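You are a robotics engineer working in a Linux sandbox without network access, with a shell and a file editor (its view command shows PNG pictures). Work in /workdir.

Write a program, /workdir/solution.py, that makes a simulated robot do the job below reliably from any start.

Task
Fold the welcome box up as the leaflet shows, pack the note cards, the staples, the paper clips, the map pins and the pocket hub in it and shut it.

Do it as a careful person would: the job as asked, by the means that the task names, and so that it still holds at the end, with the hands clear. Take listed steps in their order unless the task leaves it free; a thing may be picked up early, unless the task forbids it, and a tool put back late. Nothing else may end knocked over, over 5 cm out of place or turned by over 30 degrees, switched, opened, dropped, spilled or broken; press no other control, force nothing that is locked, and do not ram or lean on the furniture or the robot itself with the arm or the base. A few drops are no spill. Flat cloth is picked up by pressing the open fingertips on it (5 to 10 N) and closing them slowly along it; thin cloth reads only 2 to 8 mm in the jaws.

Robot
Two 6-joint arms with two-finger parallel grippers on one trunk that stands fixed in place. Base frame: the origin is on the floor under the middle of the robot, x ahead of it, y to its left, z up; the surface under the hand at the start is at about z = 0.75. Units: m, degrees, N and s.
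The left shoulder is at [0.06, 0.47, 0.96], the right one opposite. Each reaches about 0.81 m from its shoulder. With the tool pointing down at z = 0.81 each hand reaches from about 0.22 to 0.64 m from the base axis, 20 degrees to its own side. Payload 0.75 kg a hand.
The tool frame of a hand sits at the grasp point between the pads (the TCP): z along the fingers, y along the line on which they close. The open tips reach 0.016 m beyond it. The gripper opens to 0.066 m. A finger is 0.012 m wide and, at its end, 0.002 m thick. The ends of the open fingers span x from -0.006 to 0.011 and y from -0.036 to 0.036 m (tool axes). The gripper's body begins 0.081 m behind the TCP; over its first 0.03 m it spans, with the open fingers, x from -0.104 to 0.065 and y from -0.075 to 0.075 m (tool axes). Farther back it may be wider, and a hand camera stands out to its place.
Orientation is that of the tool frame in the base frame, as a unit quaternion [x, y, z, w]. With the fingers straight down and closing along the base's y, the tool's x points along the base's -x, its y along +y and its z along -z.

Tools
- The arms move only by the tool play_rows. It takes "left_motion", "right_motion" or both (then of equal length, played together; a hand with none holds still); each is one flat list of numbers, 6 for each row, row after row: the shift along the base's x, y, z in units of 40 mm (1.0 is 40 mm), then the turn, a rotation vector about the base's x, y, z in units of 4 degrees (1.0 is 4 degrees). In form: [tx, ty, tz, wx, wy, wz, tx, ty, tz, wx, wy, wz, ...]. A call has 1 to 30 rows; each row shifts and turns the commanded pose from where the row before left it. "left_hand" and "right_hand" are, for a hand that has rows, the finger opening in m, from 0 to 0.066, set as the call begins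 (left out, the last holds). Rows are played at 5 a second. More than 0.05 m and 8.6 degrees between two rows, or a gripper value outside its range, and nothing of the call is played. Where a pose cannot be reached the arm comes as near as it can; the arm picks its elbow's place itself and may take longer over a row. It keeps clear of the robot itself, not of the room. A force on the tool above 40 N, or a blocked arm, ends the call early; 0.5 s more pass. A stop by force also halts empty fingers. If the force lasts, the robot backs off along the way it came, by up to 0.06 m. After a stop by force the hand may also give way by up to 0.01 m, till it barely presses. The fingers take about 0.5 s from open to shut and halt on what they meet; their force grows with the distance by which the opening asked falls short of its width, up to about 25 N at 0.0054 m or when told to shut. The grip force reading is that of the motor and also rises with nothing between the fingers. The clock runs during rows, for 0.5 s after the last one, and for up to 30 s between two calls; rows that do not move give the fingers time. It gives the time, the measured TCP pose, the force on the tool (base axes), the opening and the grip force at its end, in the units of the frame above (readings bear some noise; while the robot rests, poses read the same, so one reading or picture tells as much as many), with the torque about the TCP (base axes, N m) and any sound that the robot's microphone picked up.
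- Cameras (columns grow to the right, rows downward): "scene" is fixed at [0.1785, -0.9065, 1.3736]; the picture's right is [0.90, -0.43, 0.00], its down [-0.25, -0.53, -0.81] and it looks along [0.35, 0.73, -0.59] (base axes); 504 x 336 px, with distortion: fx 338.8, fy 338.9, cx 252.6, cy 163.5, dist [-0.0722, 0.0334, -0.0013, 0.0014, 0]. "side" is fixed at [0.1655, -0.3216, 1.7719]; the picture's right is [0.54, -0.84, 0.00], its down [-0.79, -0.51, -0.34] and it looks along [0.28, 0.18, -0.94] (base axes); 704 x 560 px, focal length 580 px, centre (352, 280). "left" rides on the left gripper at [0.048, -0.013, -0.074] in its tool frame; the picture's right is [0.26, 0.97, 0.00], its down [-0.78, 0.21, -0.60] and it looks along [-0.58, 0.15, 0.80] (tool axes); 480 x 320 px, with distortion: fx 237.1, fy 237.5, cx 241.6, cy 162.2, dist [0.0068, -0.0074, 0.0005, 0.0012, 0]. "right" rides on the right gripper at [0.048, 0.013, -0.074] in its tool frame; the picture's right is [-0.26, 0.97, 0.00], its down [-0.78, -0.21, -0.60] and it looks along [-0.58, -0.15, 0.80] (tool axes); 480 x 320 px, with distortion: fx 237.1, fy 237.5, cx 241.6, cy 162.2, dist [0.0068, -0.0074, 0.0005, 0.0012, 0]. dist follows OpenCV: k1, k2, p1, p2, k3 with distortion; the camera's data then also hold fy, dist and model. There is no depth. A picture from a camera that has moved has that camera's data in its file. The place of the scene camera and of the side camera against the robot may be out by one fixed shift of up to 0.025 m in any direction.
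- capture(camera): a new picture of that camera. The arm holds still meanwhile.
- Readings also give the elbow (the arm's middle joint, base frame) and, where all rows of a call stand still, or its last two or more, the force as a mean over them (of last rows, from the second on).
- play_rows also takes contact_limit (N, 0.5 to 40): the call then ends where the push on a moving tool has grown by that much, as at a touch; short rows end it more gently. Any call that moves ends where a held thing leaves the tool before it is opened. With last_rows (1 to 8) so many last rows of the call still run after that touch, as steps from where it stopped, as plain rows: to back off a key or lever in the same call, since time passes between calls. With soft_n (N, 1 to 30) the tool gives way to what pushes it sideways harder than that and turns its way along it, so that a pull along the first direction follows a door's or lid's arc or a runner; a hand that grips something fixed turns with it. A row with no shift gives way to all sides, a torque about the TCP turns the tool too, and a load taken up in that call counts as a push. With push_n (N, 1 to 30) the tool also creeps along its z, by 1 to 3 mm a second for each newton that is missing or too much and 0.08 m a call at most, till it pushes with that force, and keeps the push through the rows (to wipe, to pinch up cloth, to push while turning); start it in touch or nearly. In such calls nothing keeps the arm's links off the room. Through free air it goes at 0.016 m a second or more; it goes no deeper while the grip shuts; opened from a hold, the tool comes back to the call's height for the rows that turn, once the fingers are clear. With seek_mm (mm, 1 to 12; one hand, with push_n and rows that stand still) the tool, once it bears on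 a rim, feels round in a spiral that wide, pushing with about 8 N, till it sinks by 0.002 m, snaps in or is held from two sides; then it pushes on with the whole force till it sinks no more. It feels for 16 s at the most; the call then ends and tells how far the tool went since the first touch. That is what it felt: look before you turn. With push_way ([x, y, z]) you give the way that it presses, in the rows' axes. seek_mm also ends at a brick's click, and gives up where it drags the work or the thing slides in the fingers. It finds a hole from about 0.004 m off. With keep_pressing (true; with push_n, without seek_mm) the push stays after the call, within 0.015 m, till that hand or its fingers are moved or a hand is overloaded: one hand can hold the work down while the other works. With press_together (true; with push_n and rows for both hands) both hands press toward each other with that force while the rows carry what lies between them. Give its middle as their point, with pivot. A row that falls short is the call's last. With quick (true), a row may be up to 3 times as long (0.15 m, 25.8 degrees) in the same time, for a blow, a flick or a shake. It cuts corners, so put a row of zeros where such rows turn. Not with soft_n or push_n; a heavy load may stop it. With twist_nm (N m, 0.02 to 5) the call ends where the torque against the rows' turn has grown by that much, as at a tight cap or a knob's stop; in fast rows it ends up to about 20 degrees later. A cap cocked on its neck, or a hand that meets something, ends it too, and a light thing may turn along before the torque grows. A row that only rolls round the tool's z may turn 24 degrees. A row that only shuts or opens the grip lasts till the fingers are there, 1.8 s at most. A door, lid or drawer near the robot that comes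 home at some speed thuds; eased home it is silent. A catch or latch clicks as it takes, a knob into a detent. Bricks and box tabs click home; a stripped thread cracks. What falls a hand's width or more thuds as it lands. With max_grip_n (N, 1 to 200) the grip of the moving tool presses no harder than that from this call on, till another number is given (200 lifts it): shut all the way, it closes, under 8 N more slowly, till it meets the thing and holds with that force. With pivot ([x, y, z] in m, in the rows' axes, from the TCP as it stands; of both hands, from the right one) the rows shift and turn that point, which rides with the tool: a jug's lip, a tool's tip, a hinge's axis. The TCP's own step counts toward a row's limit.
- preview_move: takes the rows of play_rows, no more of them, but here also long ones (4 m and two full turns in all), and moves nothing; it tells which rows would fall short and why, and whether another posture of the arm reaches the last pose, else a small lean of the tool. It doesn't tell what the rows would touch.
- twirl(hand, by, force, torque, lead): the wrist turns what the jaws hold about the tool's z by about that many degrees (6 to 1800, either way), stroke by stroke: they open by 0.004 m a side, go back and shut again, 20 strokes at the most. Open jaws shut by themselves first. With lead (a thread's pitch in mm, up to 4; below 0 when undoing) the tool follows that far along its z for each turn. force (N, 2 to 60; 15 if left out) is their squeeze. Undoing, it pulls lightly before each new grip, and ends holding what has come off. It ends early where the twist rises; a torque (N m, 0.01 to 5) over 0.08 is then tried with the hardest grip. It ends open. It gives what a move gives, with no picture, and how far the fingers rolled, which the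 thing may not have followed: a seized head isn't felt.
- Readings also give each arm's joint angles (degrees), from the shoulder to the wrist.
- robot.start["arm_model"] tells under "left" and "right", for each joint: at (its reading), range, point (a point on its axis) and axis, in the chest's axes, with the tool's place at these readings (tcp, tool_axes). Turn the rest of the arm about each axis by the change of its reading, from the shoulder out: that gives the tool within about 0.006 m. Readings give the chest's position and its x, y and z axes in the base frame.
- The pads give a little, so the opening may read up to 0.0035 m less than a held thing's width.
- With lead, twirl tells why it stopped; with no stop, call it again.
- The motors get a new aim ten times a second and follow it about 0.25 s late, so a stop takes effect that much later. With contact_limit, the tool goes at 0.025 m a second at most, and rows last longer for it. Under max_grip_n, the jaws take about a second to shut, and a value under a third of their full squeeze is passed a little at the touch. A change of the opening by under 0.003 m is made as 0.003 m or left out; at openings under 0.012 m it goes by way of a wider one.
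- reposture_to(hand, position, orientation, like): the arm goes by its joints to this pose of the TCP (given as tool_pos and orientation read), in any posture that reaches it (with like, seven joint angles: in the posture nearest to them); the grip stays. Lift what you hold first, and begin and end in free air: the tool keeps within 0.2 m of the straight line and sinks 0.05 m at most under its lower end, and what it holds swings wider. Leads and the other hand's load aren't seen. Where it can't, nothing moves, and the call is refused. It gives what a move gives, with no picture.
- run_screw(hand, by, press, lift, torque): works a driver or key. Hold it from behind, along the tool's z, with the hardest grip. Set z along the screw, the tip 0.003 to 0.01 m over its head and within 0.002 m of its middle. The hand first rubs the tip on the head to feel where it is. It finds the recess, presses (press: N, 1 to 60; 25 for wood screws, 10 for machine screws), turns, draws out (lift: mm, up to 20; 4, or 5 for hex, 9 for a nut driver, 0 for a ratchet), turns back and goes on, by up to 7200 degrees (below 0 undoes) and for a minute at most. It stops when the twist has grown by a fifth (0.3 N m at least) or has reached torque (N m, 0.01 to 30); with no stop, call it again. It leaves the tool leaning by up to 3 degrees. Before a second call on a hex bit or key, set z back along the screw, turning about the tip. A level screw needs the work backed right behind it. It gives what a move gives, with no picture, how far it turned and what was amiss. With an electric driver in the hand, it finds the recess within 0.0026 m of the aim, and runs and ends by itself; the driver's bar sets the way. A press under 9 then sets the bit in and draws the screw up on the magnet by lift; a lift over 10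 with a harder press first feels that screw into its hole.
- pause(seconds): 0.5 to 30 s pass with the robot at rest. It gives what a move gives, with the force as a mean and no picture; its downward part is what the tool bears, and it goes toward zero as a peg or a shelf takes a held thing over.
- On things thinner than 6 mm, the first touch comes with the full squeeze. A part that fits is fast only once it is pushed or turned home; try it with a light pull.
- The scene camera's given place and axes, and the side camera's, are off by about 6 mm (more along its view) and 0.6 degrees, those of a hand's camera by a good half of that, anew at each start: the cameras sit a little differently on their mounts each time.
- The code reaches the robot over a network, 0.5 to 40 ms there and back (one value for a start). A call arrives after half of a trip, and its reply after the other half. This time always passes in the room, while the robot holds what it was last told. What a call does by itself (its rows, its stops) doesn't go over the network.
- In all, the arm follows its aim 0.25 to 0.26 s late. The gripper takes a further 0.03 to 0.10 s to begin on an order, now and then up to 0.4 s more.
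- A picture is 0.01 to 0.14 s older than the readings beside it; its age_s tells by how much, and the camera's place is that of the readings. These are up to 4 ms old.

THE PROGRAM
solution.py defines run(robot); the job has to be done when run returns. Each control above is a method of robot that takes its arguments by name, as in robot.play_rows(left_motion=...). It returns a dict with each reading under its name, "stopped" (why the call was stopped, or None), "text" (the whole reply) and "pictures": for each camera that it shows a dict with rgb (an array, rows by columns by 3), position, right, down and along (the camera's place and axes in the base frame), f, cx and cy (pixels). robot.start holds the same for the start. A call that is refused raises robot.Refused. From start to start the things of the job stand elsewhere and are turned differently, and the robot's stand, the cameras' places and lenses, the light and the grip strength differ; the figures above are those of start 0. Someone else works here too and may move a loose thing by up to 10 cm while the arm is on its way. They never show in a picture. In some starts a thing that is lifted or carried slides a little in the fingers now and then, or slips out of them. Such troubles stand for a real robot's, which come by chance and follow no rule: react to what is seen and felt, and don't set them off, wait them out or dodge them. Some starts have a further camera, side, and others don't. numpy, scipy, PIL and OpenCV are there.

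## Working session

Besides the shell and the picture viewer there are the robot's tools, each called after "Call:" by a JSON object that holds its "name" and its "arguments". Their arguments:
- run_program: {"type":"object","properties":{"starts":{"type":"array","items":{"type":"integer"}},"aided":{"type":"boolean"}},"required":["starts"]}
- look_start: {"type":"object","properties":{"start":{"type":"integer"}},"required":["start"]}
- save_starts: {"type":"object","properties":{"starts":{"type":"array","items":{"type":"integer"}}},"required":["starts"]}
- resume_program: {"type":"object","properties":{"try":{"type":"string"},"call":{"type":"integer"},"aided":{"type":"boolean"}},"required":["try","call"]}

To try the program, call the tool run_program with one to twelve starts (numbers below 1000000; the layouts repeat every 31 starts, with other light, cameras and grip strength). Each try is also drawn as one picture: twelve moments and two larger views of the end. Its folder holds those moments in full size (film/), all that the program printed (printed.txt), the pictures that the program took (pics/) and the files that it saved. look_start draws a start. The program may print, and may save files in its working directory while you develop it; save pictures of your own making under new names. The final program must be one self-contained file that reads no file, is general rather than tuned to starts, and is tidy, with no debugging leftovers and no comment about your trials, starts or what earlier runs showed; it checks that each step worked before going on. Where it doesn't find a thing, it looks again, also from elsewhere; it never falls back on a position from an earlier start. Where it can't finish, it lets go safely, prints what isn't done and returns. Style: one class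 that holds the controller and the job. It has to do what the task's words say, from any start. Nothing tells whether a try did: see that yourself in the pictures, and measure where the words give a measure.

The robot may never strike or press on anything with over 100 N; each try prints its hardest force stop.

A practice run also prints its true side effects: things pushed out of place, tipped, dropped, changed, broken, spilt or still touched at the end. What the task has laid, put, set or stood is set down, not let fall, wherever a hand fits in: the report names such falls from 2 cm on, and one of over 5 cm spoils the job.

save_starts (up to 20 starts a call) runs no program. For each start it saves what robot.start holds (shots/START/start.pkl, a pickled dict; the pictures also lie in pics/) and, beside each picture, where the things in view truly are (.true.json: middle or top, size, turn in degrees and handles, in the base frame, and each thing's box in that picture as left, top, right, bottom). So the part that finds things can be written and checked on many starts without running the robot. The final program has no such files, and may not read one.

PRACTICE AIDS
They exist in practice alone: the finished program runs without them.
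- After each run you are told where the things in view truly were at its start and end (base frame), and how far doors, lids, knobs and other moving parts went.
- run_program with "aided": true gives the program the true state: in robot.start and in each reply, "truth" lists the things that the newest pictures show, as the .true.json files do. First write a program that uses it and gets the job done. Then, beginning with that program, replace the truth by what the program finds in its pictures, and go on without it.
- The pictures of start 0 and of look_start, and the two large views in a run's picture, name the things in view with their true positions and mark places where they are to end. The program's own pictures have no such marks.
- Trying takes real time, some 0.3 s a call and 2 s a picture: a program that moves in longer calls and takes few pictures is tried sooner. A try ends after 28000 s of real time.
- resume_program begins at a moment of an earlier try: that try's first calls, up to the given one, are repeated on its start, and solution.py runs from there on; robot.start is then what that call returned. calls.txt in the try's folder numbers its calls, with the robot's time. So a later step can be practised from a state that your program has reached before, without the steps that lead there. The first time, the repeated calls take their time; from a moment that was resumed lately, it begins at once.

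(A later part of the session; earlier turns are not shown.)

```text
start 251: the program ran to its end; ended at 2052 s after 1010 calls; force stops 0; side effects: none; picture: runs/125_start251/film.png
truly, at the start (base frame, m): welcome box middle [0.397, -0.19, 0.751], turned 154.0 degrees; note cards middle [0.479, 0.195, 0.763], turned 59.0 degrees; welcome box inside top [0.396, -0.191, 0.753], turned 154.0 degrees; staples middle [0.534, 0.124, 0.762], turned 144.0 degrees; paper clips middle [0.57, 0.18, 0.764], turned 149.0 degrees; map pins middle [0.613, 0.067, 0.764], turned 142.0 degrees; pocket hub middle [0.649, 0.125, 0.762], turned 148.0 degrees; welcome box right side middle [0.284, -0.135, 0.751], turned to 0.0 degrees (shut 90.0, open 0.0); welcome box right front ear middle [0.331, -0.038, 0.751], turned to -0.0 degrees (shut 90.0, open 0.0); welcome box front wall middle [0.443, -0.095, 0.751], turned to -0.0 degrees (shut 90.0, open 0.0); welcome box wall top middle [0.455, -0.07, 0.751], turned to -0.0 degrees (shut 90.0, open 0.0); welcome box right back ear middle [0.238, -0.229, 0.751], turned to 0.0 degrees (shut 90.0, open 0.0); welcome box inner wall middle [0.467, -0.046, 0.751], turned to 0.0 degrees (shut 90.0, open 0.0); welcome box back wall middle [0.35, -0.285, 0.751], turned to -0.0 degrees (shut 90.0, open 0.0); welcome box left side middle [0.509, -0.245, 0.751], turned to 0.0 degrees (shut 90.0, open 0.0); welcome box left front ear middle [0.556, -0.148, 0.751], turned to -0.0 degrees (shut 90.0, open 0.0)
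truly, at the end (base frame, m): welcome box middle [0.414, -0.041, 0.751], turned -171.0 degrees; note cards middle [0.411, -0.046, 0.762], turned 99.0 degrees; welcome box inside top [0.414, -0.043, 0.753], turned -171.0 degrees; staples middle [0.357, -0.021, 0.761], turned 98.0 degrees; paper clips middle [0.462, -0.002, 0.763], turned 98.0 degrees; map pins middle [0.372, -0.094, 0.763], turned 97.0 degrees; pocket hub middle [0.473, -0.067, 0.761], turned 99.0 degrees; welcome box right back ear middle [0.354, -0.13, 0.775], turned to 90.6 degrees (shut 90.0, open 0.0); welcome box back wall middle [0.428, -0.122, 0.776], turned to 87.3 degrees (shut 90.0, open 0.0); box leaflet middle [0.696, -0.335, 0.883], turned -107.0 degrees; welcome box right lid wing middle [0.32, -0.06, 0.782], turned to 94.2 degrees (shut 90.0, open 0.0); welcome box left back ear middle [0.5, -0.106, 0.775], turned to 89.8 degrees (shut 90.0, open 0.0); welcome box right side middle [0.315, -0.057, 0.776], turned to 91.6 degrees (shut 90.0, open 0.0); welcome box lid middle [0.415, -0.048, 0.801], turned to 91.6 degrees (shut 90.0, open 0.0); goods tray middle [0.562, 0.146, 0.754], turned 57.0 degrees; welcome box wall top middle [0.401, 0.037, 0.799], turned to 91.7 degrees (shut 90.0, open 0.0)
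truly, parts that move: welcome box right side turns from 90 (shut) to 0 (open) degrees: 0 at the start, 0 to 152.2 on the way, 91.6 at the end; welcome box right front ear turns from 90 (shut) to 0 (open) degrees: -0 at the start, -50.2 to 146.4 on the way, 89.6 at the end; welcome box front wall turns from 90 (shut) to 0 (open) degrees: -0 at the start, -2 to 90.7 on the way, 89.4 at the end; welcome box wall top turns from 90 (shut) to 0 (open) degrees: -0 at the start, -0.2 to 98.4 on the way, 91.7 at the end; welcome box right back ear turns from 90 (shut) to 0 (open) degrees: 0 at the start, -50.1 to 154.9 on the way, 90.6 at the end; welcome box inner wall turns from 90 (shut) to 0 (open) degrees: 0 at the start, 0 to 111.2 on the way, 87.4 at the end; welcome box back wall turns from 90 (shut) to 0 (open) degrees: -0 at the start, -0.8 to 90.6 on the way, 87.3 at the end; welcome box left side turns from 90 (shut) to 0 (open) degrees: 0 at the start, 0 to 152.9 on the way, 91 at the end

start 253: the program ran to its end; ended at 2055 s after 952 calls; force stops 0; side effects: none; picture: runs/125_start253/film.png
truly, at the start (base frame, m): welcome box middle [0.359, -0.212, 0.751], turned 160.0 degrees; note cards middle [0.52, 0.068, 0.763], turned -124.0 degrees; welcome box inside top [0.359, -0.213, 0.753], turned 160.0 degrees; staples middle [0.468, 0.143, 0.762], turned -39.0 degrees; paper clips middle [0.43, 0.089, 0.764], turned -34.0 degrees; map pins middle [0.394, 0.205, 0.764], turned -41.0 degrees; pocket hub middle [0.354, 0.15, 0.762], turned -35.0 degrees; goods tray middle [0.442, 0.128, 0.754], turned -127.0 degrees; welcome box right side middle [0.241, -0.168, 0.751], turned to 0.0 degrees (shut 90.0, open 0.0); welcome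 box front wall middle [0.396, -0.112, 0.751], turned to -0.0 degrees (shut 90.0, open 0.0); welcome box right front ear middle [0.278, -0.068, 0.751], turned to -0.0 degrees (shut 90.0, open 0.0); welcome box wall top middle [0.405, -0.087, 0.751], turned to -0.0 degrees (shut 90.0, open 0.0); welcome box inner wall middle [0.414, -0.061, 0.751], turned to -0.0 degrees (shut 90.0, open 0.0); welcome box right back ear middle [0.205, -0.267, 0.751], turned to 0.0 degrees (shut 90.0, open 0.0); welcome box back wall middle [0.323, -0.311, 0.751], turned to -0.0 degrees (shut 90.0, open 0.0); welcome box left side middle [0.477, -0.255, 0.751], turned to 0.0 degrees (shut 90.0, open 0.0)
truly, at the end (base frame, m): welcome box middle [0.468, 0.123, 0.759], turned 176.0 degrees; note cards middle [0.467, 0.112, 0.77], turned -95.0 degrees; welcome box inside top [0.468, 0.121, 0.761], turned 176.0 degrees; staples middle [0.413, 0.146, 0.769], turned -96.0 degrees; paper clips middle [0.524, 0.139, 0.771], turned -92.0 degrees; map pins middle [0.412, 0.08, 0.771], turned -94.0 degrees; pocket hub middle [0.524, 0.081, 0.769], turned 86.0 degrees; welcome box right front ear middle [0.402, 0.206, 0.783], turned to 89.6 degrees (shut 90.0, open 0.0); welcome box wall top middle [0.473, 0.202, 0.808], turned to 89.6 degrees (shut 90.0, open 0.0); welcome box front wall middle [0.474, 0.205, 0.784], turned to 89.4 degrees (shut 90.0, open 0.0); welcome box inner wall middle [0.473, 0.198, 0.784], turned to 89.5 degrees (shut 90.0, open 0.0); welcome box lid flap middle [0.453, -0.129, 0.871], turned to 73.9 degrees (shut 90.0, open 0.0); welcome box right side middle [0.368, 0.13, 0.784], turned to 91.6 degrees (shut 90.0, open 0.0); welcome box left front ear middle [0.545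, 0.197, 0.783], turned to 89.6 degrees (shut 90.0, open 0.0); goods tray middle [0.451, 0.13, 0.754], turned -127.0 degrees; welcome box right lid wing middle [0.362, -0.057, 0.829], turned to 96.2 degrees (shut 90.0, open 0.0)
truly, parts that move: welcome box right side turns from 90 (shut) to 0 (open) degrees: 0 at the start, 0 to 160.6 on the way, 91.6 at the end; welcome box front wall turns from 90 (shut) to 0 (open) degrees: -0 at the start, -2.2 to 90.9 on the way, 89.4 at the end; welcome box right front ear turns from 90 (shut) to 0 (open) degrees: -0 at the start, -73.2 to 147.6 on the way, 89.6 at the end; welcome box wall top turns from 90 (shut) to 0 (open) degrees: -0 at the start, -0.1 to 98.8 on the way, 89.6 at the end; welcome box inner wall turns from 90 (shut) to 0 (open) degrees: -0 at the start, -1 to 109.9 on the way, 89.5 at the end; welcome box right back ear turns from 90 (shut) to 0 (open) degrees: 0 at the start, -73.3 to 153.4 on the way, 90.4 at the end; welcome box back wall turns from 90 (shut) to 0 (open) degrees: -0 at the start, -0.7 to 86 on the way, 15 at the end; welcome box left side turns from 90 (shut) to 0 (open) degrees: 0 at the start, 0 to 156.3 on the way, 91.6 at the end
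Not done: shutting the lid; the box can't be made out.

start 254: the program ran to its end; ended at 111 s after 45 calls; force stops 0; side effects: none; picture: runs/125_start254/film.png
truly, at the start (base frame, m): welcome box middle [0.338, -0.095, 0.751], turned -176.0 degrees; note cards middle [0.398, 0.166, 0.763], turned 179.0 degrees; welcome box inside top [0.338, -0.097, 0.753], turned -176.0 degrees; staples middle [0.432, 0.25, 0.762], turned -96.0 degrees; paper clips middle [0.366, 0.253, 0.764], turned -91.0 degrees; map pins middle [0.443, 0.346, 0.764], turned -98.0 degrees; pocket hub middle [0.376, 0.349, 0.762], turned -92.0 degrees; goods tray middle [0.405, 0.264, 0.754], turned 176.0 degrees; welcome box front wall middle [0.331, 0.01, 0.751], turned to -0.0 degrees (shut 90.0, open 0.0); welcome box wall top middle [0.329, 0.037, 0.751], turned to -0.0 degrees (shut 90.0, open 0.0); welcome box right front ear middle [0.206, 0.003, 0.751], turned to -0.0 degrees (shut 90.0, open 0.0); welcome box inner wall middle [0.327, 0.064, 0.751], turned to -0.0 degrees (shut 90.0, open 0.0); welcome box right side middle [0.213, -0.104, 0.751], turned to 0.0 degrees (shut 90.0, open 0.0); welcome box left front ear middle [0.456, 0.021, 0.751], turned to -0.0 degrees (shut 90.0, open 0.0); welcome box back wall middle [0.346, -0.201, 0.751], turned to -0.0 degrees (shut 90.0, open 0.0); welcome box left side middle [0.464, -0.087, 0.751], turned to 0.0 degrees (shut 90.0, open 0.0)
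truly, at the end (base frame, m): welcome box middle [0.338, -0.095, 0.751], turned -176.0 degrees; note cards middle [0.398, 0.166, 0.763], turned 179.0 degrees; welcome box inside top [0.338, -0.097, 0.753], turned -176.0 degrees; staples middle [0.432, 0.25, 0.762], turned -96.0 degrees; paper clips middle [0.366, 0.253, 0.764], turned -91.0 degrees; map pins middle [0.443, 0.346, 0.764], turned -98.0 degrees; pocket hub middle [0.376, 0.349, 0.762], turned -92.0 degrees; welcome box lid flap middle [0.36, -0.397, 0.751], turned to 0.0 degrees (shut 90.0, open 0.0); welcome box lid middle [0.353, -0.301, 0.751], turned to 0.0 degrees (shut 90.0, open 0.0); welcome box right lid wing middle [0.238, -0.312, 0.751], turned to 0.0 degrees (shut 90.0, open 0.0); goods tray middle [0.405, 0.264, 0.754], turned 176.0 degrees; welcome box left lid wing middle [0.468, -0.296, 0.751], turned to 0.0 degrees (shut 90.0, open 0.0); welcome box back wall middle [0.346, -0.201, 0.751], turned to -0.0 degrees (shut 90.0, open 0.0); welcome box right back ear middle [0.221, -0.209, 0.751], turned to 0.0 degrees (shut 90.0, open 0.0); welcome box left back ear middle [0.471, -0.192, 0.751], turned to 0.0 degrees (shut 90.0, open 0.0); welcome box right side middle [0.213, -0.104, 0.751], turned to 0.0 degrees (shut 90.0, open 0.0)
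truly, parts that move: welcome box front wall turns from 90 (shut) to 0 (open) degrees: -0 at the start, -0 to -0 on the way, -0 at the end; welcome box wall top turns from 90 (shut) to 0 (open) degrees: -0 at the start, -0 to -0 on the way, -0 at the end; welcome box right front ear turns from 90 (shut) to 0 (open) degrees: -0 at the start, -0 to -0 on the way, -0 at the end; welcome box inner wall turns from 90 (shut) to 0 (open) degrees: -0 at the start, -0 to -0 on the way, -0 at the end; welcome box right side turns from 90 (shut) to 0 (open) degrees: 0 at the start, 0 to 0 on the way, 0 at the end; welcome box left front ear turns from 90 (shut) to 0 (open) degrees: -0 at the start, -0 to -0 on the way, -0 at the end; welcome box back wall turns from 90 (shut) to 0 (open) degrees: -0 at the start, -0 to -0 on the way, -0 at the end; welcome box left side turns from 90 (shut) to 0 (open) degrees: 0 at the start, 0 to 0 on the way, 0 at the end

start 257: the program ran to its end; ended at 2045 s after 980 calls; force stops 0; side effects: none; picture: runs/125_start257/film.png
truly, at the start (base frame, m): welcome box middle [0.336, -0.223, 0.751], turned -166.0 degrees; note cards middle [0.459, 0.167, 0.763], turned 36.0 degrees; welcome box inside top [0.336, -0.225, 0.753], turned -166.0 degrees; staples middle [0.483, 0.079, 0.762], turned 121.0 degrees; paper clips middle [0.537, 0.117, 0.764], turned 126.0 degrees; map pins middle [0.532, -0.004, 0.764], turned 119.0 degrees; pocket hub middle [0.588, 0.035, 0.762], turned 125.0 degrees; welcome box left side middle [0.458, -0.193, 0.751], turned to 0.0 degrees (shut 90.0, open 0.0); welcome box front wall middle [0.311, -0.12, 0.751], turned to -0.0 degrees (shut 90.0, open 0.0); welcome box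 left front ear middle [0.433, -0.089, 0.751], turned to -0.0 degrees (shut 90.0, open 0.0); welcome box wall top middle [0.305, -0.093, 0.751], turned to -0.0 degrees (shut 90.0, open 0.0); welcome box inner wall middle [0.298, -0.067, 0.751], turned to 0.0 degrees (shut 90.0, open 0.0); welcome box back wall middle [0.361, -0.326, 0.751], turned to -0.0 degrees (shut 90.0, open 0.0); welcome box left back ear middle [0.483, -0.296, 0.751], turned to 0.0 degrees (shut 90.0, open 0.0); welcome box right side middle [0.214, -0.252, 0.751], turned to 0.0 degrees (shut 90.0, open 0.0); welcome box right front ear middle [0.189, -0.148, 0.751], turned to -0.0 degrees (shut 90.0, open 0.0)
truly, at the end (base frame, m): welcome box middle [0.321, -0.089, 0.751], turned -179.0 degrees; note cards middle [0.317, -0.098, 0.762], turned 90.0 degrees; welcome box inside top [0.321, -0.091, 0.753], turned -179.0 degrees; staples middle [0.263, -0.065, 0.761], turned 90.0 degrees; paper clips middle [0.378, -0.061, 0.763], turned 91.0 degrees; map pins middle [0.27, -0.136, 0.763], turned 90.0 degrees; pocket hub middle [0.376, -0.123, 0.761], turned 90.0 degrees; welcome box back wall middle [0.322, -0.172, 0.776], turned to 87.4 degrees (shut 90.0, open 0.0); welcome box left back ear middle [0.396, -0.166, 0.775], turned to 90.4 degrees (shut 90.0, open 0.0); welcome box right back ear middle [0.248, -0.168, 0.775], turned to 91.2 degrees (shut 90.0, open 0.0); welcome box lid middle [0.321, -0.096, 0.8], turned to 92.2 degrees (shut 90.0, open 0.0); box leaflet middle [0.69, -0.382, 0.883], turned -99.0 degrees; welcome box left lid wing middle [0.416, -0.091, 0.782], turned to 95.7 degrees (shut 90.0, open 0.0); welcome box right lid wing middle [0.225, -0.094, 0.782], turned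 to 94.2 degrees (shut 90.0, open 0.0); welcome box left side middle [0.422, -0.087, 0.776], turned to 90.2 degrees (shut 90.0, open 0.0); welcome box right side middle [0.22, -0.09, 0.776], turned to 91.5 degrees (shut 90.0, open 0.0)
truly, parts that move: welcome box left side turns from 90 (shut) to 0 (open) degrees: 0 at the start, -0.1 to 157.4 on the way, 90.2 at the end; welcome box front wall turns from 90 (shut) to 0 (open) degrees: -0 at the start, -2.3 to 90.8 on the way, 89.4 at the end; welcome box left front ear turns from 90 (shut) to 0 (open) degrees: -0 at the start, -68.3 to 147.1 on the way, 89.6 at the end; welcome box wall top turns from 90 (shut) to 0 (open) degrees: -0 at the start, -0.1 to 99 on the way, 91.2 at the end; welcome box inner wall turns from 90 (shut) to 0 (open) degrees: 0 at the start, -0.8 to 110.2 on the way, 88 at the end; welcome box back wall turns from 90 (shut) to 0 (open) degrees: -0 at the start, -1.2 to 90.6 on the way, 87.4 at the end; welcome box left back ear turns from 90 (shut) to 0 (open) degrees: 0 at the start, -68.3 to 155.1 on the way, 90.4 at the end; welcome box right side turns from 90 (shut) to 0 (open) degrees: 0 at the start, 0 to 157 on the way, 91.5 at the end

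start 258: the program ran to its end; ended at 2108 s after 1064 calls; force stops 0; side effects: none; picture: runs/125_start258/film.png
truly, at the start (base frame, m): welcome box middle [0.379, -0.212, 0.751], turned 179.0 degrees; note cards middle [0.508, 0.101, 0.763], turned 173.0 degrees; welcome box inside top [0.379, -0.214, 0.753], turned 179.0 degrees; staples middle [0.55, 0.182, 0.762], turned -102.0 degrees; paper clips middle [0.484, 0.191, 0.764], turned -97.0 degrees; map pins middle [0.57, 0.277, 0.764], turned -104.0 degrees; pocket hub middle [0.503, 0.286, 0.762], turned -98.0 degrees; welcome box right front ear middle [0.255, -0.103, 0.751], turned to -0.0 degrees (shut 90.0, open 0.0); welcome box wall top middle [0.38, -0.079, 0.751], turned to -0.0 degrees (shut 90.0, open 0.0); welcome box inner wall middle [0.381, -0.052, 0.751], turned to -0.0 degrees (shut 90.0, open 0.0); welcome box front wall middle [0.38, -0.106, 0.751], turned to -0.0 degrees (shut 90.0, open 0.0); welcome box right side middle [0.253, -0.211, 0.751], turned to 0.0 degrees (shut 90.0, open 0.0); goods tray middle [0.524, 0.198, 0.754], turned 170.0 degrees; welcome box left front ear middle [0.506, -0.106, 0.751], turned to -0.0 degrees (shut 90.0, open 0.0); welcome box right back ear middle [0.253, -0.316, 0.751], turned to 0.0 degrees (shut 90.0, open 0.0); welcome box left side middle [0.505, -0.213, 0.751], turned to 0.0 degrees (shut 90.0, open 0.0)
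truly, at the end (base frame, m): welcome box middle [0.387, -0.03, 0.751], turned 180.0 degrees; note cards middle [0.384, -0.037, 0.762], turned 89.0 degrees; staples middle [0.328, 0.0, 0.761], turned -92.0 degrees; paper clips middle [0.439, 0.0, 0.763], turned -92.0 degrees; map pins middle [0.333, -0.073, 0.763], turned -88.0 degrees; pocket hub middle [0.441, -0.073, 0.761], turned -92.0 degrees; welcome box back wall middle [0.386, -0.113, 0.776], turned to 87.2 degrees (shut 90.0, open 0.0); goods tray middle [0.525, 0.206, 0.754], turned 172.0 degrees; welcome box left back ear middle [0.46, -0.109, 0.775], turned to 90.2 degrees (shut 90.0, open 0.0); box leaflet middle [0.725, -0.325, 0.883], turned -88.0 degrees; welcome box wall top middle [0.387, 0.048, 0.799], turned to 91.3 degrees (shut 90.0, open 0.0); welcome box lid middle [0.387, -0.037, 0.803], turned to 90.4 degrees (shut 90.0, open 0.0); welcome box right front ear middle [0.316, 0.049, 0.775], turned to 89.6 degrees (shut 90.0, open 0.0); welcome box front wall middle [0.387, 0.052, 0.776], turned to 89.4 degrees (shut 90.0, open 0.0); welcome box right lid wing middle [0.292, -0.033, 0.784], turned to 96.0 degrees (shut 90.0, open 0.0); welcome box lid flap middle [0.387, 0.04, 0.786], turned to 88.8 degrees (shut 90.0, open 0.0)
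truly, parts that move: welcome box right front ear turns from 90 (shut) to 0 (open) degrees: -0 at the start, -33.9 to 147.6 on the way, 89.6 at the end; welcome box wall top turns from 90 (shut) to 0 (open) degrees: -0 at the start, -0 to 98.6 on the way, 91.3 at the end; welcome box inner wall turns from 90 (shut) to 0 (open) degrees: -0 at the start, -0 to 109.5 on the way, 87.8 at the end; welcome box front wall turns from 90 (shut) to 0 (open) degrees: -0 at the start, -3.8 to 90.7 on the way, 89.4 at the end; welcome box right side turns from 90 (shut) to 0 (open) degrees: 0 at the start, 0 to 148 on the way, 91.6 at the end; welcome box left front ear turns from 90 (shut) to 0 (open) degrees: -0 at the start, -68.7 to 148.3 on the way, 89.6 at the end; welcome box right back ear turns from 90 (shut) to 0 (open) degrees: 0 at the start, -33.9 to 154.1 on the way, 90.3 at the end; welcome box left side turns from 90 (shut) to 0 (open) degrees: 0 at the start, 0 to 157.3 on the way, 91.5 at the end

start 260: the program ran to its end; ended at 2093 s after 1000 calls; force stops 0; side effects: none; picture: runs/125_start260/film.png
truly, at the start (base frame, m): welcome box middle [0.455, -0.127, 0.751], turned 150.0 degrees; note cards middle [0.58, 0.339, 0.763], turned 10.0 degrees; welcome box inside top [0.454, -0.129, 0.753], turned 150.0 degrees; staples middle [0.563, 0.251, 0.762], turned 95.0 degrees; paper clips middle [0.628, 0.26, 0.764], turned 100.0 degrees; map pins middle [0.57, 0.154, 0.764], turned 93.0 degrees; pocket hub middle [0.637, 0.164, 0.762], turned 99.0 degrees; welcome box right side middle [0.346, -0.064, 0.751], turned to 0.0 degrees (shut 90.0, open 0.0); welcome box right back ear middle [0.294, -0.156, 0.751], turned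 to 0.0 degrees (shut 90.0, open 0.0); goods tray middle [0.592, 0.242, 0.754], turned 7.0 degrees; welcome box right front ear middle [0.4, 0.029, 0.751], turned to -0.0 degrees (shut 90.0, open 0.0); welcome box right lid wing middle [0.251, -0.251, 0.751], turned to 0.0 degrees (shut 90.0, open 0.0); welcome box back wall middle [0.402, -0.219, 0.751], turned to -0.0 degrees (shut 90.0, open 0.0); welcome box front wall middle [0.508, -0.036, 0.751], turned to -0.0 degrees (shut 90.0, open 0.0); welcome box lid middle [0.352, -0.306, 0.751], turned to 0.0 degrees (shut 90.0, open 0.0); welcome box wall top middle [0.522, -0.012, 0.751], turned to -0.0 degrees (shut 90.0, open 0.0)
truly, at the end (base frame, m): welcome box middle [0.423, -0.011, 0.751], turned 179.0 degrees; note cards middle [0.421, -0.019, 0.762], turned -91.0 degrees; welcome box inside top [0.423, -0.013, 0.753], turned 179.0 degrees; staples middle [0.367, 0.017, 0.761], turned 88.0 degrees; paper clips middle [0.477, 0.02, 0.763], turned 87.0 degrees; map pins middle [0.371, -0.054, 0.763], turned 89.0 degrees; pocket hub middle [0.48, -0.05, 0.761], turned 90.0 degrees; goods tray middle [0.594, 0.242, 0.754], turned 7.0 degrees; welcome box back wall middle [0.421, -0.093, 0.776], turned to 87.4 degrees (shut 90.0, open 0.0); welcome box right front ear middle [0.353, 0.069, 0.775], turned to 89.6 degrees (shut 90.0, open 0.0); welcome box wall top middle [0.425, 0.068, 0.799], turned to 94.0 degrees (shut 90.0, open 0.0); welcome box front wall middle [0.425, 0.071, 0.776], turned to 89.4 degrees (shut 90.0, open 0.0); welcome box inner wall middle [0.425, 0.064, 0.775], turned to 85.2 degrees (shut 90.0, open 0.0); welcome box lid flap middle [0.425, 0.059, 0.781], turned to 87.4 degrees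 (shut 90.0, open 0.0); welcome box left back ear middle [0.495, -0.09, 0.775], turned to 91.0 degrees (shut 90.0, open 0.0); welcome box left front ear middle [0.496, 0.066, 0.775], turned to 89.6 degrees (shut 90.0, open 0.0)
truly, parts that move: welcome box right side turns from 90 (shut) to 0 (open) degrees: 0 at the start, 0 to 152.2 on the way, 91.6 at the end; welcome box right back ear turns from 90 (shut) to 0 (open) degrees: 0 at the start, -51 to 154.4 on the way, 90.9 at the end; welcome box right front ear turns from 90 (shut) to 0 (open) degrees: -0 at the start, -51 to 147.4 on the way, 89.6 at the end; welcome box right lid wing turns from 90 (shut) to 0 (open) degrees: 0 at the start, 0 to 163.8 on the way, 97.5 at the end; welcome box back wall turns from 90 (shut) to 0 (open) degrees: -0 at the start, -0.9 to 90.6 on the way, 87.4 at the end; welcome box front wall turns from 90 (shut) to 0 (open) degrees: -0 at the start, -3.7 to 91 on the way, 89.4 at the end; welcome box lid turns from 90 (shut) to 0 (open) degrees: 0 at the start, -1.5 to 92.2 on the way, 92.2 at the end; welcome box wall top turns from 90 (shut) to 0 (open) degrees: -0 at the start, -0.4 to 99 on the way, 94 at the end

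start 261: the program ran to its end; ended at 1992 s after 968 calls; force stops 0; side effects: none; picture: runs/125_start261/film.png
truly, at the start (base frame, m): welcome box middle [0.406, -0.247, 0.751], turned -177.0 degrees; note cards middle [0.486, 0.177, 0.763], turned 30.0 degrees; welcome box inside top [0.407, -0.249, 0.753], turned -177.0 degrees; staples middle [0.5, 0.088, 0.762], turned 115.0 degrees; paper clips middle [0.558, 0.12, 0.764], turned 120.0 degrees; map pins middle [0.54, 0.0, 0.764], turned 113.0 degrees; pocket hub middle [0.6, 0.033, 0.762], turned 119.0 degrees; welcome box front wall middle [0.401, -0.141, 0.751], turned to -0.0 degrees (shut 90.0, open 0.0); welcome box right side middle [0.281, -0.254, 0.751], turned to 0.0 degrees (shut 90.0, open 0.0); welcome box wall top middle [0.399, -0.114, 0.751], turned to -0.0 degrees (shut 90.0, open 0.0); welcome box right front ear middle [0.275, -0.147, 0.751], turned to -0.0 degrees (shut 90.0, open 0.0); welcome box inner wall middle [0.398, -0.087, 0.751], turned to -0.0 degrees (shut 90.0, open 0.0); welcome box back wall middle [0.412, -0.353, 0.751], turned to -0.0 degrees (shut 90.0, open 0.0); welcome box right back ear middle [0.287, -0.359, 0.751], turned to 0.0 degrees (shut 90.0, open 0.0); welcome box left side middle [0.532, -0.24, 0.751], turned to 0.0 degrees (shut 90.0, open 0.0); welcome box left front ear middle [0.526, -0.133, 0.751], turned to -0.0 degrees (shut 90.0, open 0.0)
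truly, at the end (base frame, m): welcome box middle [0.311, -0.102, 0.751], turned -178.0 degrees; note cards middle [0.307, -0.11, 0.762], turned -89.0 degrees; welcome box inside top [0.311, -0.103, 0.753], turned -178.0 degrees; staples middle [0.252, -0.081, 0.761], turned 93.0 degrees; paper clips middle [0.36, -0.071, 0.763], turned 92.0 degrees; map pins middle [0.258, -0.146, 0.763], turned 94.0 degrees; pocket hub middle [0.368, -0.135, 0.761], turned 92.0 degrees; welcome box back wall middle [0.314, -0.184, 0.776], turned to 87.2 degrees (shut 90.0, open 0.0); welcome box left back ear middle [0.388, -0.177, 0.775], turned to 90.0 degrees (shut 90.0, open 0.0); welcome box right back ear middle [0.24, -0.183, 0.775], turned to 89.9 degrees (shut 90.0, open 0.0); welcome box lid middle [0.311, -0.109, 0.803], turned to 90.4 degrees (shut 90.0, open 0.0); welcome box left lid wing middle [0.406, -0.101, 0.784], turned to 95.5 degrees (shut 90.0, open 0.0); welcome box right lid wing middle [0.216, -0.109, 0.784], turned to 96.0 degrees (shut 90.0, open 0.0); welcome box left side middle [0.411, -0.097, 0.776], turned to 91.6 degrees (shut 90.0, open 0.0); welcome box right side middle [0.21, -0.106, 0.776], turned to 91.5 degrees (shut 90.0, open 0.0); box leaflet middle [0.705, -0.433, 0.883], turned -104.0 degrees
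truly, parts that move: welcome box front wall turns from 90 (shut) to 0 (open) degrees: -0 at the start, -2.1 to 90.8 on the way, 89.4 at the end; welcome box right side turns from 90 (shut) to 0 (open) degrees: 0 at the start, 0 to 157.8 on the way, 91.5 at the end; welcome box wall top turns from 90 (shut) to 0 (open) degrees: -0 at the start, -0.1 to 98.7 on the way, 89.7 at the end; welcome box right front ear turns from 90 (shut) to 0 (open) degrees: -0 at the start, -70.4 to 153.8 on the way, 89.6 at the end; welcome box inner wall turns from 90 (shut) to 0 (open) degrees: -0 at the start, -1 to 109.9 on the way, 89.4 at the end; welcome box back wall turns from 90 (shut) to 0 (open) degrees: -0 at the start, -1 to 90.6 on the way, 87.2 at the end; welcome box right back ear turns from 90 (shut) to 0 (open) degrees: 0 at the start, -70.4 to 154.1 on the way, 89.9 at the end; welcome box left side turns from 90 (shut) to 0 (open) degrees: 0 at the start, 0 to 150.5 on the way, 91.6 at the end

start 262: the program ran to its end; ended at 1938 s after 962 calls; force stops 1, the hardest at 44 N; side effects: none; picture: runs/125_start262/film.png
truly, at the start (base frame, m): welcome box middle [0.388, -0.195, 0.751], turned 155.0 degrees; note cards middle [0.56, 0.323, 0.763], turned 20.0 degrees; welcome box inside top [0.387, -0.196, 0.753], turned 155.0 degrees; staples middle [0.558, 0.233, 0.762], turned 105.0 degrees; paper clips middle [0.621, 0.254, 0.764], turned 110.0 degrees; map pins middle [0.583, 0.139, 0.764], turned 103.0 degrees; pocket hub middle [0.647, 0.16, 0.762], turned 109.0 degrees; welcome box right side middle [0.274, -0.142, 0.751], turned to 0.0 degrees (shut 90.0, open 0.0); goods tray middle [0.589, 0.23, 0.754], turned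 17.0 degrees; welcome box right front ear middle [0.319, -0.044, 0.751], turned to -0.0 degrees (shut 90.0, open 0.0); welcome box front wall middle [0.432, -0.098, 0.751], turned to -0.0 degrees (shut 90.0, open 0.0); welcome box wall top middle [0.444, -0.074, 0.751], turned to -0.0 degrees (shut 90.0, open 0.0); welcome box right back ear middle [0.23, -0.238, 0.751], turned to 0.0 degrees (shut 90.0, open 0.0); welcome box inner wall middle [0.455, -0.049, 0.751], turned to -0.0 degrees (shut 90.0, open 0.0); welcome box back wall middle [0.344, -0.291, 0.751], turned to -0.0 degrees (shut 90.0, open 0.0); welcome box left side middle [0.502, -0.247, 0.751], turned to 0.0 degrees (shut 90.0, open 0.0)
truly, at the end (base frame, m): welcome box middle [0.384, -0.022, 0.751], turned -174.0 degrees; note cards middle [0.382, -0.029, 0.762], turned -84.0 degrees; welcome box inside top [0.384, -0.023, 0.753], turned -174.0 degrees; staples middle [0.323, -0.005, 0.761], turned 96.0 degrees; paper clips middle [0.436, 0.013, 0.763], turned 95.0 degrees; map pins middle [0.332, -0.065, 0.763], turned 97.0 degrees; pocket hub middle [0.443, -0.048, 0.761], turned 95.0 degrees; welcome box right back ear middle [0.318, -0.106, 0.775], turned to 91.3 degrees (shut 90.0, open 0.0); welcome box back wall middle [0.393, -0.104, 0.776], turned to 87.5 degrees (shut 90.0, open 0.0); goods tray middle [0.588, 0.229, 0.754], turned 17.0 degrees; welcome box left back ear middle [0.466, -0.091, 0.775], turned to 91.1 degrees (shut 90.0, open 0.0); box leaflet middle [0.704, -0.295, 0.883], turned -91.0 degrees; welcome box wall top middle [0.376, 0.057, 0.799], turned to 90.8 degrees (shut 90.0, open 0.0); welcome box front wall middle [0.376, 0.06, 0.776], turned to 89.4 degrees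 (shut 90.0, open 0.0); welcome box inner wall middle [0.376, 0.053, 0.776], turned to 88.3 degrees (shut 90.0, open 0.0); welcome box right front ear middle [0.304, 0.049, 0.775], turned to 89.6 degrees (shut 90.0, open 0.0)
truly, parts that move: welcome box right side turns from 90 (shut) to 0 (open) degrees: 0 at the start, 0 to 152.5 on the way, 90.9 at the end; welcome box right front ear turns from 90 (shut) to 0 (open) degrees: -0 at the start, -51.3 to 147.3 on the way, 89.6 at the end; welcome box front wall turns from 90 (shut) to 0 (open) degrees: -0 at the start, -1.9 to 90.9 on the way, 89.4 at the end; welcome box wall top turns from 90 (shut) to 0 (open) degrees: -0 at the start, -0.2 to 98.8 on the way, 90.8 at the end; welcome box right back ear turns from 90 (shut) to 0 (open) degrees: 0 at the start, -51.3 to 155.9 on the way, 91.3 at the end; welcome box inner wall turns from 90 (shut) to 0 (open) degrees: -0 at the start, -1.1 to 110 on the way, 88.3 at the end; welcome box back wall turns from 90 (shut) to 0 (open) degrees: -0 at the start, -1.1 to 90.6 on the way, 87.5 at the end; welcome box left side turns from 90 (shut) to 0 (open) degrees: 0 at the start, 0 to 154 on the way, 90.7 at the end

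start 265: the program ran to its end; ended at 2164 s after 1083 calls; force stops 0; side effects: none; picture: runs/125_start265/film.png
truly, at the start (base frame, m): welcome box middle [0.42, -0.274, 0.751], turned -8.0 degrees; note cards middle [0.579, 0.179, 0.763], turned -97.0 degrees; welcome box inside top [0.42, -0.272, 0.753], turned -8.0 degrees; staples middle [0.499, 0.221, 0.762], turned -12.0 degrees; paper clips middle [0.49, 0.156, 0.764], turned -7.0 degrees; map pins middle [0.404, 0.241, 0.764], turned -14.0 degrees; pocket hub middle [0.395, 0.174, 0.762], turned -8.0 degrees; welcome box left lid wing middle [0.334, -0.051, 0.751], turned to 0.0 degrees (shut 90.0, open 0.0); welcome box left back ear middle [0.31, -0.152, 0.751], turned to 0.0 degrees (shut 90.0, open 0.0); welcome box left side middle [0.295, -0.256, 0.751], turned to 0.0 degrees (shut 90.0, open 0.0); welcome box lid middle [0.448, -0.07, 0.751], turned to 0.0 degrees (shut 90.0, open 0.0); welcome box back wall middle [0.434, -0.169, 0.751], turned to -0.0 degrees (shut 90.0, open 0.0); welcome box lid flap middle [0.462, 0.025, 0.751], turned to 0.0 degrees (shut 90.0, open 0.0); goods tray middle [0.483, 0.196, 0.754], turned -100.0 degrees; welcome box left front ear middle [0.28, -0.363, 0.751], turned to -0.0 degrees (shut 90.0, open 0.0); welcome box right lid wing middle [0.563, -0.083, 0.751], turned to 0.0 degrees (shut 90.0, open 0.0)
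truly, at the end (base frame, m): welcome box middle [0.398, -0.001, 0.751], turned -178.0 degrees; note cards middle [0.395, -0.013, 0.762], turned -89.0 degrees; welcome box inside top [0.399, -0.003, 0.753], turned -178.0 degrees; staples middle [0.338, 0.016, 0.761], turned -89.0 degrees; paper clips middle [0.454, 0.024, 0.763], turned -86.0 degrees; map pins middle [0.344, -0.046, 0.763], turned 91.0 degrees; pocket hub middle [0.452, -0.033, 0.761], turned 91.0 degrees; goods tray middle [0.483, 0.196, 0.754], turned -100.0 degrees; welcome box wall top middle [0.396, 0.078, 0.8], turned to 90.4 degrees (shut 90.0, open 0.0); welcome box right back ear middle [0.327, -0.081, 0.775], turned to 90.0 degrees (shut 90.0, open 0.0); welcome box back wall middle [0.401, -0.084, 0.776], turned to 87.2 degrees (shut 90.0, open 0.0); welcome box right front ear middle [0.325, 0.075, 0.775], turned to 89.6 degrees (shut 90.0, open 0.0); welcome box front wall middle [0.396, 0.081, 0.776], turned to 89.4 degrees (shut 90.0, open 0.0); welcome box lid flap middle [0.396, 0.069, 0.786], turned to 88.7 degrees (shut 90.0, open 0.0); welcome box inner wall middle [0.396, 0.074, 0.776], turned to 88.8 degrees (shut 90.0, open 0.0); welcome box left front ear middle [0.468, 0.08, 0.775], turned to 89.6 degrees (shut 90.0, open 0.0)
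truly, parts that move: welcome box left lid wing turns from 90 (shut) to 0 (open) degrees: 0 at the start, 0 to 160.4 on the way, 94.5 at the end; welcome box left back ear turns from 90 (shut) to 0 (open) degrees: 0 at the start, -27.9 to 154.2 on the way, 89.7 at the end; welcome box left side turns from 90 (shut) to 0 (open) degrees: 0 at the start, 0 to 146.2 on the way, 91.5 at the end; welcome box lid turns from 90 (shut) to 0 (open) degrees: 0 at the start, -1.8 to 90.4 on the way, 90.4 at the end; welcome box back wall turns from 90 (shut) to 0 (open) degrees: -0 at the start, -2.2 to 90.6 on the way, 87.2 at the end; welcome box lid flap turns from 90 (shut) to 0 (open) degrees: 0 at the start, 0 to 114.9 on the way, 88.7 at the end; welcome box left front ear turns from 90 (shut) to 0 (open) degrees: -0 at the start, -27.9 to 147.6 on the way, 89.6 at the end; welcome box right lid wing turns from 90 (shut) to 0 (open) degrees: 0 at the start, 0 to 158.8 on the way, 93.2 at the end
```

```bash
cd /workdir; ./oo 125 | cut -c1-1500; grep -h "tray err" runs/125*/out.txt; tail -20 runs/125_start254/out.txt; cat runs/125_start254/printed.txt | tail -20
```

```text
== 125_start224 (67 -5.6,-3.4mm) ls:0 (89 -6.6,-3.7mm) ls:0 (116 -5.1,-2.9mm) ls:26,56,80,89 rs:3,29,59,80,90 lbe:93 rbe:92 lfe:86 rfe:86 wt:14 [clicks 2] llw:33,58,97 rlw:24,64,97 (710 -5.0,-1.9mm) lf:22,53 (755 -3.4,-4.8mm) (802 4.6,3.0mm) [lid 90 0.98 0.31] [END @ 0.33 -0.052 179 rbe=90 wt=94 bw=87 rlw=99 l=92 llw=97 lbe=90 ls=90 clicks 2] [real 2168 cpu 119 sim 1902.4 calls 934] unsure 2
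== 125_start249 ls:18,41,66,89 rs:18,43,67,89 lbe:93 rbe:90 lfe:86 rfe:86 wt:14,21 [clicks 2] llw:25,65,97 rlw:2,19,56,94 lf:2,39,55 [lid 92 0.99 0.31] [END @ 0.34 -0.115 188 rs=92 rbe=90 bw=88 ls=92 l=93 llw=96 lbe=91 rlw=95 clicks 2] [real 2302 cpu 138 sim 2028.0 calls 991] unsure 3
== 125_start250 rs:30,59,78,83,96 ls:20,43,64,90 lbe:92 rbe:92 lfe:87 (354 rfe+23) (374 rs+10 rfe+46) rfe:5 (394 rs+10 rfe+34) rfe:-8 (415 rs+10) rfe:-39,85 wt:16 [clicks 2] llw:21,52,74,96 rlw:4,4,38,66,94 lf:10,43,56 [983 re is no place where the hands get at the box pack/pack/packing_way/arrange] [1025 re is no place where the hands get at the box pack/pack/packing_way/arrange] [1043 re is no place where the hands get at the box pack/pack/packing_way/arrange] [1061 re is no place where the hands get at the box pack/pack/packing_way/arrange] [1064 NOT DONE there is no place where the hands get at the box persist/pack/pack/packing_way/arrange] [END @ 0.36 -0.135 197 rs=92 rbe=91 bw=37 rlw=95 lf=58 llw=96 lbe=90 ls=92 clicks 2] [real 2705 cpu 312 sim 2372.8 calls 1067] unsure 6
== 125_start251 rs:4,29,59,76,89 ls:24,45,68,90 lbe:93 rbe:92 lfe:86 rfe:85 wt:8 (442 iw-6) wt:22 (466 iw-8) (476 iw-8) [clicks 2] llw:12,41,68,97 rlw:7,36,68,95 lf:6,34,52 (921 3.2,-4.4mm) [lid 90 0.97 0.29] [END @ 0.414 -0.041 189 rs=92 wt=92 rbe=91 bw=87 l=92 rlw=94 lbe=90 clicks 2] [real 2365 cpu 136 sim 2052.4 calls 1010] unsure 7
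== 125_start253 ls:27,47,69,90 (159 ls-6) rs:24,54,78,92 lbe:92 rbe:92 lfe:86 rfe:86 wt:16 [clicks 2] llw:40,66,95 rlw:41,69,95 lf:41,58 (739 l+30) [776  box can't be made out pack/pack/look/look/sight] [807  box can't be made out pack/pack/look/look/sight] [879  box can't be made out pack/pack/look/look/sight] (883 l+30) [897 TROUBLE something is in the right hand's way shut/sweep_lid] [913  box can't be made out look/look/sight] [926  box can't be made out look/look/sight] [950  box can't be made out shut/arrange/shift_box/shift_box/look/look/sight] [950 NOT DONE the box can't be made out persist/shut/arrange/shift_box/shift_box/look/look/sight] [END @ 0.468 0.123 176 rs=92 fw=89 rfe=90 wt=90 iw=90 lfe=90 lf=74 rlw=96 clicks 2] [real 2343 cpu 217 sim 2054.8 calls 952] unsure 47
== 125_start254 [EXC UnboundLocalError("cannot access local variable 'off' where it is not associated with a value") job:1936 work:1823 survey:1922] [real 240 cpu 46 sim 110.8 calls 45] unsure 0
== 125_start257 ls:0,20,47,69,92 rs:6,33,60,78,91 lbe:93 rbe:93 lfe:85 rfe:87 wt:14 [clicks 2] llw:41,68,96 rlw:17,58,93 lf:37,55 [lid 92 0.98 0.32] [END @ 0.321 -0.089 181 ls=90 bw=87 lbe=90 rs=92 l=92 rlw=94 rbe=91 llw=96 clicks 2] [real 2331 cpu 124 sim 2044.8 calls 980] unsure 4
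== 125_start258 ls:11,30,51,70,90 rs:7,27,56,83,88 lbe:92 rbe:90 lfe:87 rfe:85 wt:9,21 (504 iw-6) (514 iw-6) [clicks 2] llw:6,33,65,98 rlw:14,48,71,97 lf:2,21,50,50,66 [lid 89 0.98 0.3] [END @ 0.387 -0.03 180 rfe=90 wt=91 fw=89 l=90 rlw=96 lf=89 bw=87 lbe=90 clicks 2] [real 2435 cpu 154 sim 2108.1 calls 1064] unsure 7
== 125_start260 rs:17,44,67,82,89 ls:2,2,2,27,54,78,90 lbe:92 rbe:92 lfe:86 rfe:85 wt:15 [clicks 2] llw:40,68,97 rlw:17,56,97 lf:1,39,60 [lid 92 1.0 0.29] [END @ 0.423 -0.011 179 rfe=90 bw=87 fw=89 wt=94 lf=87 lbe=91 iw=85 lfe=90 clicks 2] [real 2343 cpu 143 sim 2092.5 calls 1000] unsure 4
== 125_start261 rs:0,17,48,69,92 ls:15,35,64,88 lbe:92 rbe:92 lfe:85 (345 rfe+22) (354 rfe+22) (373 rs+10) rfe:-36,86 wt:10,19 [clicks 2] llw:6,36,68,96 rlw:23,60,95 lf:20,50 [839  staples moved pack/pack/carry] [lid 89 0.98 0.32] [END @ 0.311 -0.102 182 rs=92 bw=87 rbe=90 ls=92 rlw=96 l=90 llw=96 lbe=90 clicks 2] [real 2252 cpu 122 sim 1991.9 calls 968] unsure 4
== 125_start262 ls:28,56,77,91 rs:24,48,68,90 lbe:94 rbe:94 lfe:85 rfe:86 wt:1 [397 STOP row 4 (right hand): 44 N] wt:10,21 [clicks 2] llw:20,57,96 rlw:16,52,96 lf:1,39,60 [816  staples slipped pack/pack/carry] [875  note cards slipped pack/pack/carry] [lid 93 0.98 0.3] [END @ 0.384 -0.022 186 rfe=90 fw=89 wt=91 rbe=91 iw=88 bw=88 lbe=91 clicks 2] [real 2215 cpu 129 sim 1937.9 calls 962] unsure 3
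== 125_start265 rs:9,30,60,76,82,90 ls:2,1,16,40,65,87 lbe:92 rbe:93 lfe:86 rfe:85 wt:9 (504 iw-6) wt:21 (538 iw-8) [clicks 2] llw:15,45,70,95 rlw:2,27,62,93 lf:1,32,58 (943 -0.0,-6.8mm) [lid 89 0.99 0.3] [END @ 0.398 -0.001 182 bw=87 lf=89 lfe=90 iw=89 wt=90 fw=89 rfe=90 rbe=90 clicks 2] [real 2425 cpu 143 sim 2163.6 calls 1083] unsure 7
box err -4.1 0.7 0.6 @ 0.452 -0.203 160  tray err -7.0 1.0 -1.0 edge [0.157 0.252]
box err 1.7 -6.7 -0.8 @ 0.381 -0.199 158  tray err 11.0 -6.0 -1.0 edge [0.245 0.223]
box err -6.9 -5.0 -0.5 @ 0.461 -0.252 168  tray err -1.0 -2.0 -2.0 edge [0.272 0.272]
box err -2.1 -0.5 0.1 @ 0.397 -0.19 154  tray err 0.0 3.0 0.0 edge [0.173 0.268]
box err -1.9 0.6 0.2 @ 0.359 -0.212 160  tray err -6.0 4.0 -1.0 edge [0.18 0.18]
box err -3.7 -5.5 -0.2 @ 0.336 -0.223 194  tray err -1.0 -4.0 -1.0 edge [0.183 0.161]
box err -2.0 -3.4 -0.2 @ 0.379 -0.212 179  tray err 4.0 -2.0 0.0 edge [0.229 0.225]
box err 6.0 5.4 0.6 @ 0.455 -0.127 150  tray err 12.0 6.0 -1.0 edge [0.223 0.264]
box err 4.2 0.8 0.1 @ 0.406 -0.247 183  tray err 6.0 2.0 1.0 edge [0.201 0.296]
box err -8.8 -5.1 -0.1 @ 0.388 -0.195 155  tray err -1.0 -2.0 -1.0 edge [0.162 0.27 ]
box err 0.9 2.7 0.5 @ 0.42 -0.274 352  tray err -3.0 0.0 0.0 edge [0.25  0.313]
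EXC UnboundLocalError("cannot access local variable 'off' where it is not associated with a value") job:1936 work:1823 survey:1922 survey:922 survey_from:933 calibrate:993
real 240 cpu 46 sim 110.8 calls 45
```

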